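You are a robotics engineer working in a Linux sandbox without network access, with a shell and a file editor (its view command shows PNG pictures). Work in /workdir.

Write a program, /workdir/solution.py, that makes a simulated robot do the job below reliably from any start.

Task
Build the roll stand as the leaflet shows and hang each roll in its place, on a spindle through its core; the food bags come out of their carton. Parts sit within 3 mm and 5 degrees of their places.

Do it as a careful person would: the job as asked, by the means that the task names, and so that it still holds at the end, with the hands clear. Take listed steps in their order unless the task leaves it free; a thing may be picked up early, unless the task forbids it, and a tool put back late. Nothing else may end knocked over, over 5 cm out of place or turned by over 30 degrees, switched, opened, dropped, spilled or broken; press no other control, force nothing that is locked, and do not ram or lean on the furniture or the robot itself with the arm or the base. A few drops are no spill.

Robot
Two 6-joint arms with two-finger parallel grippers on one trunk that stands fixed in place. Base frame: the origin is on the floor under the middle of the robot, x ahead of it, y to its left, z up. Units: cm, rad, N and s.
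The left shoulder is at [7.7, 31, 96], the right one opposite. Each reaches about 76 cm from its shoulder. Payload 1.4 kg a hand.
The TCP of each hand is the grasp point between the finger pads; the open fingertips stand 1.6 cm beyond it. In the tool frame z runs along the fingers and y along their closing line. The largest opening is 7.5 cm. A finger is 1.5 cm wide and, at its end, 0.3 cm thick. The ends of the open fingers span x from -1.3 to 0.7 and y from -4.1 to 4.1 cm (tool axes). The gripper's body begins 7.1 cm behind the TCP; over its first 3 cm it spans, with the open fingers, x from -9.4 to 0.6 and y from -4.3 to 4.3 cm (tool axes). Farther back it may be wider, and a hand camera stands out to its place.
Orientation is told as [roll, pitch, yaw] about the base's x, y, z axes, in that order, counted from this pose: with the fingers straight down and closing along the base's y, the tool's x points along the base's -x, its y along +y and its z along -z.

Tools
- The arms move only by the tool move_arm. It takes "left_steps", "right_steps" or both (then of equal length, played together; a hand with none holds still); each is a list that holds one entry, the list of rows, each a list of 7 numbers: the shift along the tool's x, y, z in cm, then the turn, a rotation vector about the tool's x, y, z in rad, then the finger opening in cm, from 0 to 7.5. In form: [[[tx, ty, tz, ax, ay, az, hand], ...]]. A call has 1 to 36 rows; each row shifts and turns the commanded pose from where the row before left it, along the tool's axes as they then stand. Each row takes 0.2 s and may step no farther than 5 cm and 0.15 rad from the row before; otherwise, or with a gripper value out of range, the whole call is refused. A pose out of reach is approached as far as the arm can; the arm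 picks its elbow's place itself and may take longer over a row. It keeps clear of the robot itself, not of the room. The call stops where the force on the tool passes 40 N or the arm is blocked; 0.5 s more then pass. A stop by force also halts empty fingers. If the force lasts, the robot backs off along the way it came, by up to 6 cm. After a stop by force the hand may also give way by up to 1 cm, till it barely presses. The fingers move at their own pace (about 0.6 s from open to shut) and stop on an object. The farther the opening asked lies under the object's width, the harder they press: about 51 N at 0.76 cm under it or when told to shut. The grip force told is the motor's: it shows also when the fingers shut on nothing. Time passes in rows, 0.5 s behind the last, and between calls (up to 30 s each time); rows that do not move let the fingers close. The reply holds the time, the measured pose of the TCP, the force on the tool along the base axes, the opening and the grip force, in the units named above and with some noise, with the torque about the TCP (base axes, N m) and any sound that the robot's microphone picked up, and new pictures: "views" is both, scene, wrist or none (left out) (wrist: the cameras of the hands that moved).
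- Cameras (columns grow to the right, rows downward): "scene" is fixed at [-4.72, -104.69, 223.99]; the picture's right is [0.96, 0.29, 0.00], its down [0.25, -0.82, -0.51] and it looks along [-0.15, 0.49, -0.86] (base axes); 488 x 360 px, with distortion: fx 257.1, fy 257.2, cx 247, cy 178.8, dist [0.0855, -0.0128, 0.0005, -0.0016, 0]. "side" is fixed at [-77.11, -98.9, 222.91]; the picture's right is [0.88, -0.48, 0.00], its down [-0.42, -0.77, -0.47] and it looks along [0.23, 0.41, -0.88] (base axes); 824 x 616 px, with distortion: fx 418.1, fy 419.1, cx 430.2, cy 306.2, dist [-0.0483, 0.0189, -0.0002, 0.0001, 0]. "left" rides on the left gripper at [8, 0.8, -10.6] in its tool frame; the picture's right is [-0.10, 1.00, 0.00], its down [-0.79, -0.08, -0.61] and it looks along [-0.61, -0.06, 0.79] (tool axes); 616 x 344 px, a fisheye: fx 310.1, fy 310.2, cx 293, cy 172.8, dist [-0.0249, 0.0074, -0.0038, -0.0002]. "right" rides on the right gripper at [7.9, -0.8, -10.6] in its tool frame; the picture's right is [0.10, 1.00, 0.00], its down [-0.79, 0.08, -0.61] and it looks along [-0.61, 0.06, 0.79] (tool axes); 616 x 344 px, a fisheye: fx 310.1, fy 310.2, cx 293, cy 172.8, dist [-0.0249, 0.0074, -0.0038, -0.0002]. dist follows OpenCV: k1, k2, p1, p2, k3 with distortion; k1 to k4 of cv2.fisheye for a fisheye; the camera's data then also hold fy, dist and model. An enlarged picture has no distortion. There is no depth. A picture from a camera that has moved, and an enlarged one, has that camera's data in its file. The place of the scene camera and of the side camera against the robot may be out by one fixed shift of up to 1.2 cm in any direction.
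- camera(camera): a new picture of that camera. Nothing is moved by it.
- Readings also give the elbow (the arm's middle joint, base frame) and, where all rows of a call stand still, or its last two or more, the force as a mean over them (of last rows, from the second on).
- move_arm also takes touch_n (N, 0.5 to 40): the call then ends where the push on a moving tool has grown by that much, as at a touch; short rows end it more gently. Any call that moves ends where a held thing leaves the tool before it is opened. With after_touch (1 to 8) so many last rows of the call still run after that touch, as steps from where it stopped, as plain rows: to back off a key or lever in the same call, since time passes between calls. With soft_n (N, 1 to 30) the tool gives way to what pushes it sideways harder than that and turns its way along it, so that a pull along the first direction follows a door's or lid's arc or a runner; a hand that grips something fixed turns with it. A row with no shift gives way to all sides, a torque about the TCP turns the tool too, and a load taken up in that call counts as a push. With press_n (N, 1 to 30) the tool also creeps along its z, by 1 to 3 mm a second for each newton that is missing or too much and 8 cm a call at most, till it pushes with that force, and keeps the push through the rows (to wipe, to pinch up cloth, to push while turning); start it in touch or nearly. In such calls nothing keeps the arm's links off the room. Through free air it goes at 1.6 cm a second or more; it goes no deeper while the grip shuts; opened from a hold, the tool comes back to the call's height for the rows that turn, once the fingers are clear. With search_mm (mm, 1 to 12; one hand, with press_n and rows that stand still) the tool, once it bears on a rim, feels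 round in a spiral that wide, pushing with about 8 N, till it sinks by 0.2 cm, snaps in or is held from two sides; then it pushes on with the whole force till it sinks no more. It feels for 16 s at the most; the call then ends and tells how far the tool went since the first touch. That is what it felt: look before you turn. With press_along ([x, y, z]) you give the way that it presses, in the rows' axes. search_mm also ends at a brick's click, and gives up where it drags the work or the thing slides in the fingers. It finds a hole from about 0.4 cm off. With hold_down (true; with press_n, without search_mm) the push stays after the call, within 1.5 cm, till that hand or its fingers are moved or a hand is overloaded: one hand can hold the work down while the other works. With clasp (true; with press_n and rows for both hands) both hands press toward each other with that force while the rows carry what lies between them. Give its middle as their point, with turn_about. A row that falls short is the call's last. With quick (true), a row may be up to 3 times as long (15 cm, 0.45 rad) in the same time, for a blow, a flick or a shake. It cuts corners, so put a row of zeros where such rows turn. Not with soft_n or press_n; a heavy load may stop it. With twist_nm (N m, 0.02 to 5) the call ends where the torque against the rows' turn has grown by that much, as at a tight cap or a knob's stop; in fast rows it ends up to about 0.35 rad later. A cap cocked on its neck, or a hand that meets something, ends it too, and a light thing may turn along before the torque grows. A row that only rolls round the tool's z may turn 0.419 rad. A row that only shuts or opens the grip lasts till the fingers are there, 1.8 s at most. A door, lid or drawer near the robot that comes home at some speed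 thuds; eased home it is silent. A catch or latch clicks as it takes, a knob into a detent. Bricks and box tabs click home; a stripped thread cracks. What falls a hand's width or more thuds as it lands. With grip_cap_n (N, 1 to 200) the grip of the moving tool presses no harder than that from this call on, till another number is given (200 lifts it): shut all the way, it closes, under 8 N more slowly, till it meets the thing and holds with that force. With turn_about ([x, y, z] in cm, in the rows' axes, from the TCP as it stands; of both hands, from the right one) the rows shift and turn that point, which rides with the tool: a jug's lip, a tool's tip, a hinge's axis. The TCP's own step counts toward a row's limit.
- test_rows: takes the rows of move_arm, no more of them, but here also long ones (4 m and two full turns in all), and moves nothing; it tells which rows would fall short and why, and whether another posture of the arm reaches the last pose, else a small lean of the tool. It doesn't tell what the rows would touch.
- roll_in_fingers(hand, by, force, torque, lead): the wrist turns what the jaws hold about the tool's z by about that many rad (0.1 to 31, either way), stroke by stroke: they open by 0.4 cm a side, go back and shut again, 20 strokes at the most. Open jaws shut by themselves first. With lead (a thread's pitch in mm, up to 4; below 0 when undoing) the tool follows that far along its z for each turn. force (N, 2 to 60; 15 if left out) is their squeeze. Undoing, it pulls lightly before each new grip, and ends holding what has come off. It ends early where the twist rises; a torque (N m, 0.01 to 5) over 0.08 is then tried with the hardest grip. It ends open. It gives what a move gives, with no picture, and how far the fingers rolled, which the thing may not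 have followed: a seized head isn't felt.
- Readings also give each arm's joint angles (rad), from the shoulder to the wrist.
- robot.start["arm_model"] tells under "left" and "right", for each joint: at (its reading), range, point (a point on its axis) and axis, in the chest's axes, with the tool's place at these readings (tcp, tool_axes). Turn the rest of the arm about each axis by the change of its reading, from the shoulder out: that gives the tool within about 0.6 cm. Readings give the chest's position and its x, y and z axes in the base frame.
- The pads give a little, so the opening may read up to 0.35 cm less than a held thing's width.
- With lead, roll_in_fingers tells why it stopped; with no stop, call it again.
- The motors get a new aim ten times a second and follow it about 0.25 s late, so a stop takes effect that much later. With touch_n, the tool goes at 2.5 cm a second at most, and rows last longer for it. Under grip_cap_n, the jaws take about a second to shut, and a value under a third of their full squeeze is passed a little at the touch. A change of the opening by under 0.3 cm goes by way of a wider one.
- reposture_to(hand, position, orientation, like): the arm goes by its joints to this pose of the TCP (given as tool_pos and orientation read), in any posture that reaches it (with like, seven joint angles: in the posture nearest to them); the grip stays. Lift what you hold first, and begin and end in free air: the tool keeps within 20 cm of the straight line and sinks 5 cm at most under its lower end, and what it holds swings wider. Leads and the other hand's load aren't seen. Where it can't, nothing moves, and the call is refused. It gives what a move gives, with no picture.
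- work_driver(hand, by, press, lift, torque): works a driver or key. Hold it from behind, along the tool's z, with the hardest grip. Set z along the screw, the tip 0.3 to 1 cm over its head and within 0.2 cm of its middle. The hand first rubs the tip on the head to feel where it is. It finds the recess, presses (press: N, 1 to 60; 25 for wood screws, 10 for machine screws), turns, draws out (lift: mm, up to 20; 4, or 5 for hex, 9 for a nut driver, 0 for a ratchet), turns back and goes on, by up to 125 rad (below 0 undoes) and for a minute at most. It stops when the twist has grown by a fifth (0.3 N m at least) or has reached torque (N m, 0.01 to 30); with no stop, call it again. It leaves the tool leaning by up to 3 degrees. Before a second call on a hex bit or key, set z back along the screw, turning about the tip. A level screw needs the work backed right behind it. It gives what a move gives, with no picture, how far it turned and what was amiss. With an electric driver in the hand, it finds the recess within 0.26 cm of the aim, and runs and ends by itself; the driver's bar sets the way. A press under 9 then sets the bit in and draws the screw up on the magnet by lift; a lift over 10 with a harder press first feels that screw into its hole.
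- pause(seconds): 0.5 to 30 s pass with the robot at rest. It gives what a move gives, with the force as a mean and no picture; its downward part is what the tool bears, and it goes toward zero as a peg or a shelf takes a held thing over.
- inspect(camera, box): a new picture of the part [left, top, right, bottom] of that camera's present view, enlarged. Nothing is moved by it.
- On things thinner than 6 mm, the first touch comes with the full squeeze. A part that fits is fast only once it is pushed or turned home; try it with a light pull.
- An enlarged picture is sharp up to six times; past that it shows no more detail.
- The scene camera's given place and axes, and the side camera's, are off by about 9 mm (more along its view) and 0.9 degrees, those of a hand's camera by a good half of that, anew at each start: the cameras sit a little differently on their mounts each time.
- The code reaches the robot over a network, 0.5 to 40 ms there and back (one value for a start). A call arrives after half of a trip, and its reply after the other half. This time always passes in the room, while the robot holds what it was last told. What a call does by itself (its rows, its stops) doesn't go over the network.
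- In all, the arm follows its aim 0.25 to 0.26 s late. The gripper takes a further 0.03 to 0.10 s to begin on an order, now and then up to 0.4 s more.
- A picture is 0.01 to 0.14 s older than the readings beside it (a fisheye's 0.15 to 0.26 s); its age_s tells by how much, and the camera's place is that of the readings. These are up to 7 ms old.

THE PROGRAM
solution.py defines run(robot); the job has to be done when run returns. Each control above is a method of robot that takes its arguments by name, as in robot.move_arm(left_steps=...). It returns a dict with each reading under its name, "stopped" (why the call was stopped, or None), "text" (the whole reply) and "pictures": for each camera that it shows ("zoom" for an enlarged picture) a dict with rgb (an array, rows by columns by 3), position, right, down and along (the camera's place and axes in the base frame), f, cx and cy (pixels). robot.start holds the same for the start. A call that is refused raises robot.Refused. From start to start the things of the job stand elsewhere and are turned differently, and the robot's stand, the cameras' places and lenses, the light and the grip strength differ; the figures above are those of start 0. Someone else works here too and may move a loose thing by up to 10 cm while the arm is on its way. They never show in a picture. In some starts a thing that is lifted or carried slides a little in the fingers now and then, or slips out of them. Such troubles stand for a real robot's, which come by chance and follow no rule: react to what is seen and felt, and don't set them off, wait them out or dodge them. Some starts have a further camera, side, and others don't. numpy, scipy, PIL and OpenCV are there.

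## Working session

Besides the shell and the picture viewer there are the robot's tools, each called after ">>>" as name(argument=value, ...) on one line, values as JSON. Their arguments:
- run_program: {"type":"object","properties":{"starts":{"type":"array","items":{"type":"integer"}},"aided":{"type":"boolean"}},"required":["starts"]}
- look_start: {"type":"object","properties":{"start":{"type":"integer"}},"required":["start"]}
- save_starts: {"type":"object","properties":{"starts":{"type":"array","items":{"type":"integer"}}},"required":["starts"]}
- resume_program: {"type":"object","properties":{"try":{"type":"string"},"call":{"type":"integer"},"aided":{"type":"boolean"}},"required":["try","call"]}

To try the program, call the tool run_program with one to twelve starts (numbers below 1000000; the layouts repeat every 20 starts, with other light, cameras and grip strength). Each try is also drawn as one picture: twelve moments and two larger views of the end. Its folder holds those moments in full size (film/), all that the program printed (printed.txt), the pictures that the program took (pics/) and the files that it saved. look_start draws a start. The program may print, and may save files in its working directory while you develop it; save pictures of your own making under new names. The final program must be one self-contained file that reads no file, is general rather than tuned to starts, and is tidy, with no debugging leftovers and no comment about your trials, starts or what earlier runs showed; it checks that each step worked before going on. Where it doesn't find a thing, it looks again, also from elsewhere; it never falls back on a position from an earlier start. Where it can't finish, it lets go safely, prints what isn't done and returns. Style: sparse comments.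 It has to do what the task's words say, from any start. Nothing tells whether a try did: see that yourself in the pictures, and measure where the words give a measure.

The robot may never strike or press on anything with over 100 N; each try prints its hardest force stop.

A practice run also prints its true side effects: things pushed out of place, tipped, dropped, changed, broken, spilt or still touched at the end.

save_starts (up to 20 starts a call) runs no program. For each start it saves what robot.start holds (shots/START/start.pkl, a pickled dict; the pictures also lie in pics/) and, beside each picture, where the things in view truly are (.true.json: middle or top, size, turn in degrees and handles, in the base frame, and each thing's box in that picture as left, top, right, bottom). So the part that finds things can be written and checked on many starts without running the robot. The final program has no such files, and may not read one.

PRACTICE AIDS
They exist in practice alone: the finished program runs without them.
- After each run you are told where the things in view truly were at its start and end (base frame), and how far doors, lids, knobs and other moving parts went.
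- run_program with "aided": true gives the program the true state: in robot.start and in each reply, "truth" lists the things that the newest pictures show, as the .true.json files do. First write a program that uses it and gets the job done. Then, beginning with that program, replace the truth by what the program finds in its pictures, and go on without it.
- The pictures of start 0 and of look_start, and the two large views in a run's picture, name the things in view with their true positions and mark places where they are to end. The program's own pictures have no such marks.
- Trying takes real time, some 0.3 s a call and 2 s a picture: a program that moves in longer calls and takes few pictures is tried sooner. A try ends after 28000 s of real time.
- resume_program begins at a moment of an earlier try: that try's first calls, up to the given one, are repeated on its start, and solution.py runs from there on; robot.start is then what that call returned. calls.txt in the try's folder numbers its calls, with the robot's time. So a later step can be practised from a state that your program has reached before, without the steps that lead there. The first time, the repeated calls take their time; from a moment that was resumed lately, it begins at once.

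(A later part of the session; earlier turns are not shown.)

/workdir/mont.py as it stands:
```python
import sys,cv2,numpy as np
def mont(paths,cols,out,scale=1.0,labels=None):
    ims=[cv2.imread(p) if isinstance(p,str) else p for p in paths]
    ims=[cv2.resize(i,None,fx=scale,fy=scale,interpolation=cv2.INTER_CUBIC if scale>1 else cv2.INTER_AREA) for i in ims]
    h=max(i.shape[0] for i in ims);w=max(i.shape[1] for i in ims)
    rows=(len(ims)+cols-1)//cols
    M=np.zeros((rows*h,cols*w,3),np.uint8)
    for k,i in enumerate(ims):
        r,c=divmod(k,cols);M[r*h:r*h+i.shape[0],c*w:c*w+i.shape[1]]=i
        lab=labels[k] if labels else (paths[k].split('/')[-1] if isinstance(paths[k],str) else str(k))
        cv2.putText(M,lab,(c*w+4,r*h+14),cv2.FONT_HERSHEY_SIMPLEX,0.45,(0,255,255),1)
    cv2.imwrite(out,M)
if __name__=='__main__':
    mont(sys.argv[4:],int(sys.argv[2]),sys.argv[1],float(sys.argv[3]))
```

```bash
cd /workdir && python3 lg.py 024_start11 2 418 456 | grep -v "^[0-9]* \(settle\|jaws\|rise\)" | cut -c1-150; python3 mont.py v/a.jpg 3 0.6 runs/024_start11/fit079.jpg runs/024_start11/fit080.jpg runs/024_start11/fit081.jpg
```

```text
== runs/024_start11/log.txt
418 reply None ['stops so far: 1, the hardest at 40 N'] ->  off (-0.12,0.09,-0.14|-0.4,0.3,0.1) F -5,0,2 w 5.99
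419 reply None ['stops so far: 1, the hardest at 40 N'] -> w 4.0
419 lift right
419 slide right (39.1,-39.1,79.1|-180,23,164)
420 reply None ['stops so far: 1, the hardest at 40 N'] ->  off (-0.57,0.06,-0.41|0.3,1.3,-0.3) F -2,1,-4 w 4.0
420 TAKE left spindle x-12.3 z0.4 l0.8 s0.0
421 reply None ['stops so far: 1, the hardest at 40 N'] -> w 7.46
421 go left (39.2,29.6,85.4|180,46,177)
422 reply None ['stops so far: 1, the hardest at 40 N'] ->  off (0.07,0.2,-0.21|-0.1,0.3,-0.5) F 4,0,0 w 7.46
423 reply None ['stops so far: 1, the hardest at 40 N'] ->  off (-0.01,0.03,-0.16|0.2,-0.1,-0.2) F 0,0,0 w 7.46
423 seek left spindle
424 fit77 1.1s 598:0.91
424 *left (0.04,0.07,-0.06|0,-0.1,0)
424 *spindle (-0.07,-0.03,-0.03|0,0,-0.2) 47:1.00 8:1.00
424 =SEEN spindle (0,17.9,1.8) tilt 15 h 1.5 err (-0.1,0,0|0.1)
424 =SEEN white (-5.3,-51.4,3.3) tilt 1 h 4.6 err (-0.4,0.1,0.3|-0.8) -> True -> 1
425 reply None ['stops so far: 1, the hardest at 40 N'] -> w 2.64
426 reply None ['stops so far: 1, the hardest at 40 N'] ->  off (0.01,-0.06,-0.02|0.3,0,-0.1) F 1,0,1 w 2.64
426 slide left (39.1,29.7,77|180,46,176)
427 reply None ['stops so far: 1, the hardest at 40 N'] ->  off (-0.03,0.15,-0.08|-0.1,0.3,0.2) F -1,0,2 w 2.64
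428 reply None ['stops so far: 1, the hardest at 40 N'] ->  off (-0.04,0.19,0.01|0.2,-0.2,-0.1) F 0,-1,-2 w 2.64
429 reply None ['stops so far: 1, the hardest at 40 N'] -> w 1.05
429 lift left
429 slide left (39.1,29.7,79.8|180,46,176)
430 reply None ['stops so far: 1, the hardest at 40 N'] ->  off (-0.09,0.01,-0.05|-0.1,0.5,-0.1) F 1,0,-5 w 1.05
430 thread white spindle
430 line_up white (-12.3,0,0.4|-180,46,-180) 26.10
430 go left (38.4,30.9,91.1|167,45,86)
431 reply None ['stops so far: 1, the hardest at 40 N']
432 reply None ['stops so far: 1, the hardest at 40 N'] ->  off (-0.11,-0.31,0.05|0.8,0.5,0.1) F -2,-1,0 w 1.05
432 go right (41.9,-12.5,91|-149,20,-74)
433 reply None ['stops so far: 1, the hardest at 40 N'] ->  off (-0.27,-0.06,-0.26|-0.4,1,0) F 2,0,-2 w 4.0
433 show left (38.9,20.9,90.7|169,46,87)
433 go left (50.6,9.1,95.3|169,46,87)
434 reply None ['stops so far: 1, the hardest at 40 N'] ->  off (-0.15,0.22,-0.19|0.2,0.3,-0.2) F -1,0,0 w 1.05
435 fit78 1.2s 545:0.79 540:0.88
435 *left (-0.05,0,-0.02|0,0,-0.1)
435 *right (0.03,0,-0.07|0,0.3,0)
435 *spindle (0.02,0.05,0.06|0,-0.3,0.3) 107:0.97 24:0.92
435 *white (-0.05,0.02,-0.02|0,0.1,0.3) 126:0.87 106:0.84
435 =SEEN white (-7.4,-20.7,15.6) tilt 28 h 5.5 err (-0.2,-0.3,0.2|-0.3)
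435 =SEEN spindle (2.1,-13.9,20.1) tilt 8 h 1.3 err (-0.1,0,0.1|-0.4)
435 go left (38.2,28.8,90.3|169,46,87)
436 reply None ['stops so far: 1, the hardest at 40 N'] ->  off (0.13,-0.01,0.21|0.5,-0.4,0.2) F -3,-2,-2 w 1.05
437 reply None ['stops so far: 1, the hardest at 40 N'] ->  off (0.01,-0.05,0|0.2,0,-0.1) F 0,0,1 w 1.05
438 fit79 1.5s 578:0.86 431:0.85
438 *left (-0.06,-0.05,0.03|-0.1,-0.1,0)
438 *right (-0.02,-0.04,-0.04|-0.1,0.1,0)
438 *white (-0.03,0,0.05|0,-0.1,0) 73:0.90 57:0.87
438 =SEEN white (-7.4,-20.7,15.6) tilt 28 h 5.5 err (-0.2,-0.3,0.3|-0.3)
438 =SEEN spindle (-11.3,4.7,14.9) tilt 8 h 2.3 err (-0.2,0,0.5|-0.4)
438 run_in white spindle (0,0,0|-20,0,180) 0.00
438 slide left (38.9,19.7,90.4|169,46,87)
439 reply None ['stops so far: 1, the hardest at 40 N'] ->  off (0.07,2.4,-0.97|5.1,1,2.7) F 0,7,1 w 1.05
439 slide left (40.8,27,86.1|168,51,83)
440 reply None ['stops so far: 1, the hardest at 40 N'] ->  off (0.11,0.26,-0.1|-0.1,0.3,0.4) F -1,-1,0 w 1.05
440 !! run_in the spindle does not run into the white roll
440 PRINT Setback: the spindle does not run into the white roll.
440 RECOVER 1 t=1033
441 reply None ['stops so far: 1, the hardest at 40 N']
442 reply None ['stops so far: 1, the hardest at 40 N']
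442 seek right spindle
443 fit80 1.6s 437:0.75 489:0.85
443 *right (-0.01,-0.03,-0.02|-0.1,0,0)
443 *left (0,-0.04,0.04|0,-0.1,0.1)
443 *spindle (-0.05,-0.01,0.16|0,0.3,0) 13:0.72 13:0.72
443 WRONG spindle (-9.1,3.5,11.6) tilt 9 h 2.8 err (-0.3,0.2,0.7|-0.4)
443 WRONG white (-7.5,-21.1,14.9) tilt 28 h 8.4 err (-0.4,-0.3,0.6|4.7)
443 RELOCATE spindle (-4.93,-0.5,-10.66|-0.5,54.9,-1.8)
443 fit81 1.6s 434:0.76 503:0.80
443 *right (0,-0.02,-0.01|-0.1,0,0)
443 *left (0,-0.02,0|0,0,0)
443 *spindle (-0.06,-0.03,-0.21|0,0.8,-0.2) 42:0.61 12:0.96
443 WRONG spindle (-9.1,3.5,11.6) tilt 9 h 2.8 err (0.1,4.3,-10.5|5.5)
443 WRONG white (-7.5,-21.1,14.9) tilt 28 h 8.4 err (-0.4,-0.3,0.6|4.7) -> True -> 1
443 seek left white
444 MOVED roll spindle -9.1,3.5,11.6 tilt 9 near -2.9,-0.1,8.3
444 fit82 1.7s 507:0.82 422:0.86
444 *left (0,-0.02,0|0.1,0,0)
444 *right (-0.01,-0.01,0|-0.1,0,0)
444 *white (0.23,-0.06,0.6|0,0.9,-0.4) 88:0.81 77:0.81
444 WRONG white (-7.5,-21.1,14.9) tilt 28 h 8.4 err (-0.6,0,1.2|3.9)
444 WRONG spindle (-9.1,3.5,11.6) tilt 9 h 2.8 err (0.1,4.3,-10.4|5.3) -> True -> 1
444 seek left base
445 fit83 0.8s 509:0.80
445 *left (0,-0.01,0|0,0,0)
445 *base (0.01,-0.02,-0.01|0,0,0.1) 410:0.83 161:0.73
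445 =SEEN base (0,0,1.4) tilt 0 h 2.8 err (-0.2,0,0.1|0.4)
445 WRONG spindle (-9.1,3.5,11.6) tilt 9 h 2.8 err (0.1,4.5,-10.5|5.3)
445 WRONG white (-7.5,-21.1,14.9) tilt 28 h 8.4 err (-0.6,0,1.2|2.9) -> True -> 1
445 STEP t=1046
445 load white roll
445 thread white spindle
445 line_up white (12.9,0,-0.4|-141,-75,140) 26.10
445 !! line_up the hands find no place to thread the white roll
445 PRINT Setback: the hands find no place to thread the white roll.
445 RECOVER 2 t=1046
446 reply None ['stops so far: 1, the hardest at 40 N']
446 slide left (40.9,27.7,99|169,51,83)
447 reply None ['stops so far: 1, the hardest at 40 N'] ->  off (0.04,0.03,-0.01|-0.1,-0.1,0.3) F 0,1,0 w 1.05
448 reply None ['stops so far: 1, the hardest at 40 N']
448 seek right spindle
449 MOVED roll spindle -8.9,3.9,24.6 tilt 9 near -9.1,3.5,11.6
449 fit84 1.2s 426:0.85 433:0.79
449 *right (0.02,0,-0.03|0,0,0)
449 *left (0.03,0.07,-0.01|-0.2,-0.1,0)
449 *spindle (0.07,0.03,0.04|0,-0.3,-0.1) 75:0.47 11:0.96
449 fit85 1.3s 427:0.84 427:0.80
449 *right (0.01,-0.01,-0.03|0,0,0)
449 *left (0.01,0.01,-0.01|0,0,0)
449 *spindle (0.26,-0.39,-2.16|0,-10.2,1.6) 62:0.47 11:0.79
449 =TRUE spindle (-8.9,3.9,24.6) tilt 9 h 2.7 err (0,4.3,-10.4|4.7)
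449 =TRUE white (-7.6,-21.1,14.8) tilt 28 h 8.4 err (-0.6,-0.1,1.2|2.9)
449 RELOCATE spindle (0.55,0.29,1.54|0,4.2,-0.9)
449 fit86 1.2s 425:0.85 421:0.81
449 *right (0.01,-0.01,-0.02|0,0,0)
449 *left (0,0.01,0|0,0,0)
449 *spindle (0.02,0,0.08|0,0.2,0) 66:0.55 9:1.00
449 WRONG spindle (-8.9,3.9,24.6) tilt 9 h 2.7 err (0.1,6,-11|6.3)
449 WRONG white (-7.6,-21.1,14.8) tilt 28 h 8.4 err (-0.6,-0.1,1.2|2.9) -> True -> 1
449 put_back left
449 put_down left
449 go left (53.8,58.9,76.9|-104,-35,-69)
449 slide left (41.1,27.8,101|168,51,84)
450 reply None ['stops so far: 1, the hardest at 40 N'] ->  off (0.01,0,0.09|0,0,0.1) F -1,0,-2 w 1.05
450 !! go no free way for the left hand
450 PRINT Setback: no free way for the left hand.
450 RECOVER 3 t=1069
451 reply None ['stops so far: 1, the hardest at 40 N']
452 reply None ['stops so far: 1, the hardest at 40 N']
452 seek right spindle
453 MOVED roll spindle -8.9,3.9,26.7 tilt 9 near -8.9,3.9,24.6
453 fit87 1.2s 417:0.87 389:0.78
453 *right (0.01,-0.01,0|-0.1,0,0)
453 *left (-0.01,0.01,0|0,0,0)
453 *spindle (0.03,-0.2,0.04|0,0.2,0.7) 70:0.45 10:0.90
453 fit88 1.2s 419:0.86 382:0.80
453 *right (0.01,-0.01,-0.01|0,0,0)
453 *left (0,0,0|0,0,0)
453 *spindle (-0.14,-0.17,1.1|0,6.6,0.4) 71:0.51 10:0.90
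453 =TRUE spindle (-8.9,3.9,26.7) tilt 9 h 2.8 err (0.1,6,-11|6.2)
453 =TRUE white (-7.7,-21,14.8) tilt 28 h 8.4 err (-0.6,-0.2,1.2|2.8)
453 RELOCATE spindle (-0.31,-0.25,1.09|0,7.6,0.8)
453 fit89 1.2s 417:0.86 387:0.80
453 *right (0.01,-0.01,-0.01|0,0,0)
453 *left (0,0,0|0,0,0)
453 *spindle (-0.04,-0.01,-0.1|0,0.1,0) 71:0.53 11:1.00
453 fit90 1.1s 421:0.86 383:0.80
453 *right (0,0,-0.01|0,0,0)
453 *left (0,0,0|0,0,0)
453 *spindle (-0.09,-0.04,0.02|0,0.7,0.1) 71:0.50 12:0.96
453 =TRUE spindle (-8.9,3.9,26.7) tilt 9 h 2.8 err (-0.2,6.7,-11.9|5.4)
453 =TRUE white (-7.7,-21,14.8) tilt 28 h 8.4 err (-0.6,-0.2,1.2|2.5) -> False
453 watch right
453 go right (36.5,16.2,100.6|158,25,156)
454 reply None ['stops so far: 1, the hardest at 40 N'] ->  off (-0.11,0.27,-0.27|0.2,0.3,0.3) F -7,-9,-5 w 3.98
455 MOVED roll spindle -8.9,4.7,27.9 tilt 11 near -8.9,3.9,26.7
455 fit91 1.1s 585:0.76 476:0.70
455 *right (0.04,-0.07,-0.06|-0.1,0.1,0)
455 *left (0.02,0.04,-0.04|-0.1,0,0)
455 *spindle (-0.15,0.08,0.16|0,-0.2,-0.1) 118:0.20 16:0.52
455 fit92 1.2s 592:0.75 484:0.70
455 *right (0,-0.02,-0.02|0,0,0)
455 *left (0.01,0.01,-0.02|0,0,0)
455 *spindle (-0.75,-0.2,-0.51|0,0.3,0.7) 125:0.21 16:0.82
455 =TRUE spindle (-8.9,4.7,27.9) tilt 11 h 5.5 err (0.5,6,-12.4|10.1)
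455 =TRUE white (-11,4.2,25) tilt 20 h 6.7 err (-0.2,-0.3,0.9|-2.2)
455 RELOCATE spindle (6.91,-0.72,-12|-0.1,-64.5,4.1)
455 fit93 1.1s 592:0.82 453:0.81
455 *right (-0.01,-0.02,-0.02|0,0,0)
455 *left (0.02,0.01,-0.01|0,0,0)
455 *spindle (0,0.13,0.08|0,0.3,-0.6) 53:0.95 9:0.93
455 =SEEN spindle (-8.9,4.7,27.9) tilt 11 h 5.5 err (0.3,-0.1,0|1.9)
455 WRONG white (-11,4.2,25) tilt 20 h 6.7 err (-0.2,-0.4,0.9|-2.2) -> True -> 2
455 seek left white
456 fit94 1.1s 459:0.90 600:0.84
456 *left (0.02,0,0.02|0,0,0)
456 *right (-0.01,0.02,-0.02|0,0,0)
456 *white (0.07,0.04,-0.9|0,5.6,0.4) 141:0.87 85:0.88
456 =SEEN white (-11,4.2,25) tilt 20 h 6.7 err (-0.1,-0.1,0.1|0.0)
456 =SEEN spindle (-8.9,4.6,27.9) tilt 11 h 5.4 err (0.4,0.1,0|2.2) -> True -> 1
456 seek left base
```

View /workdir/v/a.jpg

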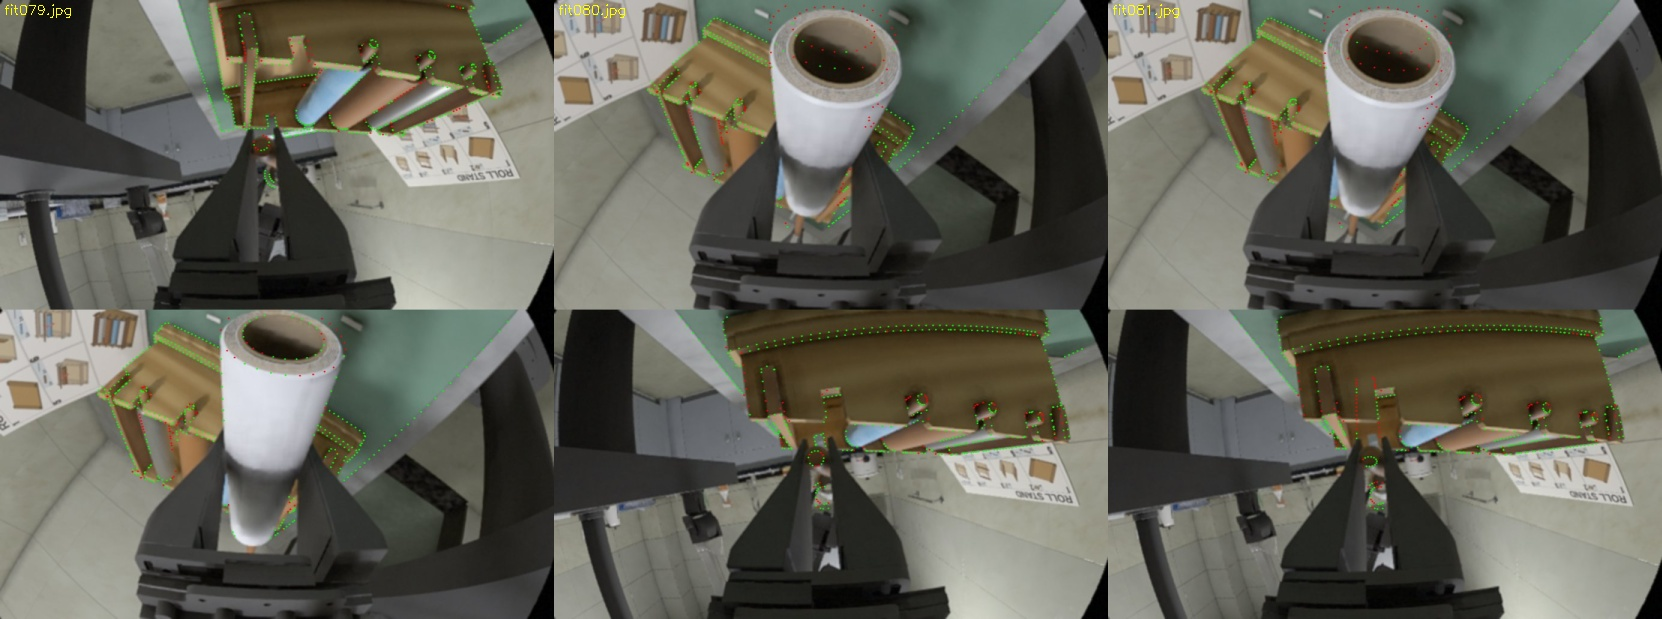

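```bash
cd /workdir && python3 lg.py 024_start2 2 420 457 | grep -v "^[0-9]* \(jaws\|rise\|reply\|\*left\|\*right\|\*base\|=SEEN base\)" | cut -c1-150;  python3 lg.py 024_start5 2 172 181 | grep -v "^[0-9]* \(jaws\|rise\|reply\|\*left\|\*right\|\*base\|=SEEN base\)" | cut -c1-150
```

```text
== runs/024_start2/log.txt
420 watch left
420 go left (45.2,2,91.3|-146,-16,-128) ->  off (0,-0.2,-0.31|0.4,0.1,-0.3) F -1,0,0 w 4.77
421 align right (-8.4,0,11.5|0,0,90) 0.40
421 settle right (37,-15.1,86.3|-180,6,-88) 0.40 14
423 fit93 1.0s 471:0.79 480:0.81
423 *white (0.13,-0.01,0.15|0,-1.6,0) 118:0.90 57:0.88
423 =SEEN white (-8.5,0.3,11.2) tilt 0 h 4.1 err (-0.1,-0.1,0.5|0.2)
423 =SEEN spindle (-8.6,0.4,10.5) tilt 93 h 1.4 err (-0.1,-0.2,0.5|0.3)
423 settle right (36.9,-15.3,86.3|-179,5,-88) 0.40 14
425 fit94 1.1s 483:0.77 481:0.80
425 *white (0.02,0,-0.01|0,-0.2,0) 117:0.88 57:0.89
425 *spindle (-0.02,0,-0.05|0,-0.1,0) 33:0.85 7:1.00
425 =SEEN white (-8.6,0,10.9) tilt 2 h 4.5 err (0,-0.1,0.5|0.2)
425 =SEEN spindle (-8.7,0,10.2) tilt 93 h 1.9 err (0,-0.1,0.4|0.2)
425 settle right (36.9,-15.3,85.7|-179,5,-88) 0.15
426 slide right (37,-15.3,82|-179,5,-88) ->  off (0.05,0.03,0.02|0.2,0,-0.2) F 0,0,-1 w 4.0
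428 MOVED roll spindle -8.4,0.2,7 tilt 105 near -3,0,8.3
428 fit95 1.0s 361:0.82 489:0.81
428 *white (0.04,0.01,-0.04|0,-0.1,0) 81:0.89 42:0.90
428 *spindle (0.15,-0.14,-0.01|0,-0.2,0.1) 31:0.77 7:0.86
428 =SEEN white (-8.5,0.1,6.7) tilt 1 h 4.5 err (-0.1,0,0.4|0.1)
428 =SEEN spindle (-8.4,0.2,7) tilt 105 h 1.5 err (0,-0.1,0.1|0.2)
428 slide right (37,-15.2,82.1|-179,4,-88) ->  off (0.16,0.05,-0.1|0.3,-0.2,-0.1) F 2,1,-1 w 4.0
429 slide right (37.1,-15.1,83.2|-179,5,-88) ->  off (0,0.01,-0.27|-0.1,0.1,0.1) F 0,0,-3 w 4.0
430 settle right (36.9,-15.3,83.2|-179,4,-88) 0.10 3
433 slide right (37,-15.3,82.1|-179,4,-88) ->  off (0.05,0,0.07|0.1,-0.1,0.2) F -1,0,0 w 4.0
435 fit96 1.0s 359:0.84 486:0.81
435 *white (0.03,0,0|0,-0.2,0) 79:0.91 40:0.93
435 *spindle (0.19,-0.14,-0.05|0,-0.3,0.1) 32:0.81 7:0.86
435 =SEEN white (-8.5,0.1,6.8) tilt 2 h 4.6 err (0,-0.1,0.4|0.2)
435 =SEEN spindle (-8.4,0.2,7) tilt 105 h 1.5 err (0,-0.1,0.1|0.2)
435 slide right (37,-15.2,82.1|-179,4,-88) ->  off (0.08,-0.1,0.08|-0.1,-0.1,0.1) F -2,-1,-1 w 4.0
436 slide right (37,-15.3,83.4|-179,4,-88) ->  off (0.03,-0.1,-0.08|0,0,0) F 0,0,-2 w 4.0
437 settle right (37,-15.5,83.2|-179,4,-88) 0.10 3
439 slide right (37,-15.5,82.1|-179,4,-88) ->  off (-0.06,-0.01,0.09|0,-0.1,0.1) F 2,0,0 w 4.0
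441 fit97 1.1s 366:0.83 491:0.82
441 *white (-0.02,0,0|0,0.1,0) 68:0.89 31:0.90
441 *spindle (0.15,-0.12,0.09|0,-0.1,0) 40:0.84 17:0.93
441 =SEEN white (-8.7,-0.2,6.8) tilt 2 h 4.7 err (0,0,0.4|0.1)
441 =SEEN spindle (-8.4,0.2,7) tilt 105 h 1.5 err (-0.1,-0.1,0.2|0.2)
441 slide right (36.9,-15.2,82.1|-179,4,-88) ->  off (-0.05,-0.06,0|0,0.2,-0.1) F -1,-1,-2 w 4.0
442 slide right (36.9,-15.2,83.3|-180,4,-88) ->  off (-0.03,-0.01,-0.24|0.1,0.2,0) F 0,1,-2 w 4.0
443 settle right (36.9,-15.4,83.2|-179,4,-88) 0.10 3
445 slide right (37,-15.4,82.1|-179,4,-88) ->  off (0.02,0.04,0.09|0,0,0) F 0,0,0 w 4.0
447 fit98 1.1s 353:0.84 495:0.82
447 *white (0.02,0.01,-0.02|0,0,0.1) 83:0.91 44:0.93
447 *spindle (0.13,-0.09,0.03|0,-0.1,0.1) 30:0.70 6:1.00
447 =SEEN white (-8.6,0,6.8) tilt 2 h 4.6 err (0,0,0.4|0.3)
447 =SEEN spindle (-8.4,0.2,7) tilt 105 h 1.5 err (-0.1,-0.1,0.2|0.2)
447 slide right (37,-15.2,82.1|-179,4,-88) ->  off (0.18,-0.01,0.04|0.1,-0.3,0) F 1,1,-2 w 4.0
448 slide right (37.1,-15.2,83.4|-179,4,-88) ->  off (-0.07,-0.05,-0.13|-0.1,0,0) F 1,0,-3 w 4.0
449 settle right (36.9,-15.4,83.2|-179,4,-88) 0.10 3
451 slide right (37,-15.4,82.1|-179,4,-88) ->  off (0.03,-0.15,0.04|0,0,-0.2) F 0,0,0 w 4.0
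453 fit99 1.0s 361:0.86 495:0.83
453 *white (0,0,-0.01|0,0,0) 74:0.91 35:0.94
453 *spindle (0.31,-0.01,0|0,-0.2,-0.2) 36:0.78 11:0.89
453 =SEEN white (-8.5,-0.1,6.8) tilt 2 h 4.7 err (-0.1,0,0.4|0.0)
453 =SEEN spindle (-8.5,0.1,7) tilt 105 h 1.5 err (-0.1,0,0.1|-0.1)
453 slide right (37,-15.2,82.1|-179,4,-88) ->  off (0.02,-0.05,-0.01|-0.2,0.1,0.1) F -2,-1,-1 w 4.0
454 slide right (37,-15.3,83.3|-180,4,-88) ->  off (-0.11,-0.04,-0.1|-0.2,0.4,-0.1) F 3,2,-2 w 4.0
455 slide right (36.9,-15.3,88|-180,4,-88) ->  off (-0.07,-0.19,-0.04|0,0.1,0) F -1,2,-2 w 4.0
456 !! hang the spindle of the white roll does not settle in its slots
456 PRINT Setback: the spindle of the white roll does not settle in its slots.
456 RECOVER 2 t=1095
== runs/024_start5/log.txt
172 lift left
172 slide left (33.3,27.7,80|180,29,176) ->  off (-0.09,0.07,0.01|0.2,0.3,-0.3) F -1,0,-2 w 1.07
173 thread silver spindle
173 line_up silver (-12.3,0,0.5|180,29,180) 26.10
173 go left (60.3,20.2,93.4|110,10,38) ->  off (0.02,0.21,-0.19|0,0.1,0.6) F -5,0,2 w 1.07
174 go right (43.2,-17.5,93.5|-171,23,-112) ->  off (0,-0.01,-0.21|0,0.5,-0.3) F 1,0,-4 w 3.5
175 show left (56.2,11.1,93.1|110,11,38)
175 go left (43.4,8.3,90.4|110,11,38) ->  off (0.14,-0.03,-0.11|0.5,0.4,-0.3) F 2,0,-1 w 1.07
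177 fit43 1.5s 445:0.84 430:0.82
177 *spindle (-0.04,0.32,-0.26|0,1.2,1.1) 75:0.52 22:0.58
177 *silver (0.26,0.01,0.05|0,1.2,0.1) 78:0.89 56:0.84
177 fit44 2.0s 447:0.84 432:0.81
177 *spindle (0.07,0.4,-0.32|0,1.2,1.5) 79:0.50 22:0.66
177 *silver (0.35,0.03,0.05|0,1.3,0.3) 79:0.91 56:0.87
177 =TRUE silver (1.2,-18.8,18.2) tilt 7 h 4.1 err (-0.2,-0.1,0.1|-0.2)
177 =TRUE spindle (-3.1,-6.2,14.7) tilt 52 h 3.3 err (-1.8,0.4,0.7|-7.6)
177 !! thread the silver roll or its spindle has shifted in the fingers
177 PRINT Setback: the silver roll or its spindle has shifted in the fingers.
177 RECOVER 1 t=448
179 seek right spindle
180 fit45 1.3s 436:0.82 456:0.83
180 *spindle (-0.05,0.33,-0.27|0,1.3,1.1) 79:0.56 23:0.75
180 WRONG spindle (-3.1,-6.3,14.7) tilt 52 h 3.3 err (-1.4,0.4,1|-6.1)
180 =SEEN silver (1.1,-18.7,18.2) tilt 7 h 4.1 err (-0.1,-0.1,0.2|-0.2) -> True -> 1
180 seek left silver
181 fit46 2.1s 457:0.83 429:0.82
181 *silver (0.03,0,0.03|0,0.2,0.1) 81:0.88 58:0.83
181 =SEEN silver (1.1,-18.7,18.2) tilt 7 h 4.1 err (-0.1,-0.1,0.2|-0.2)
181 WRONG spindle (-3.1,-6.3,14.7) tilt 52 h 3.4 err (-1.4,0.3,1|-6.1) -> True -> 1
181 seek left base
```

```bash
cd /workdir && python3 mont.py v/a.jpg 2 0.85 runs/024_start5/fit103.jpg runs/024_start8/fit076.jpg
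```

```text
(no output)
```

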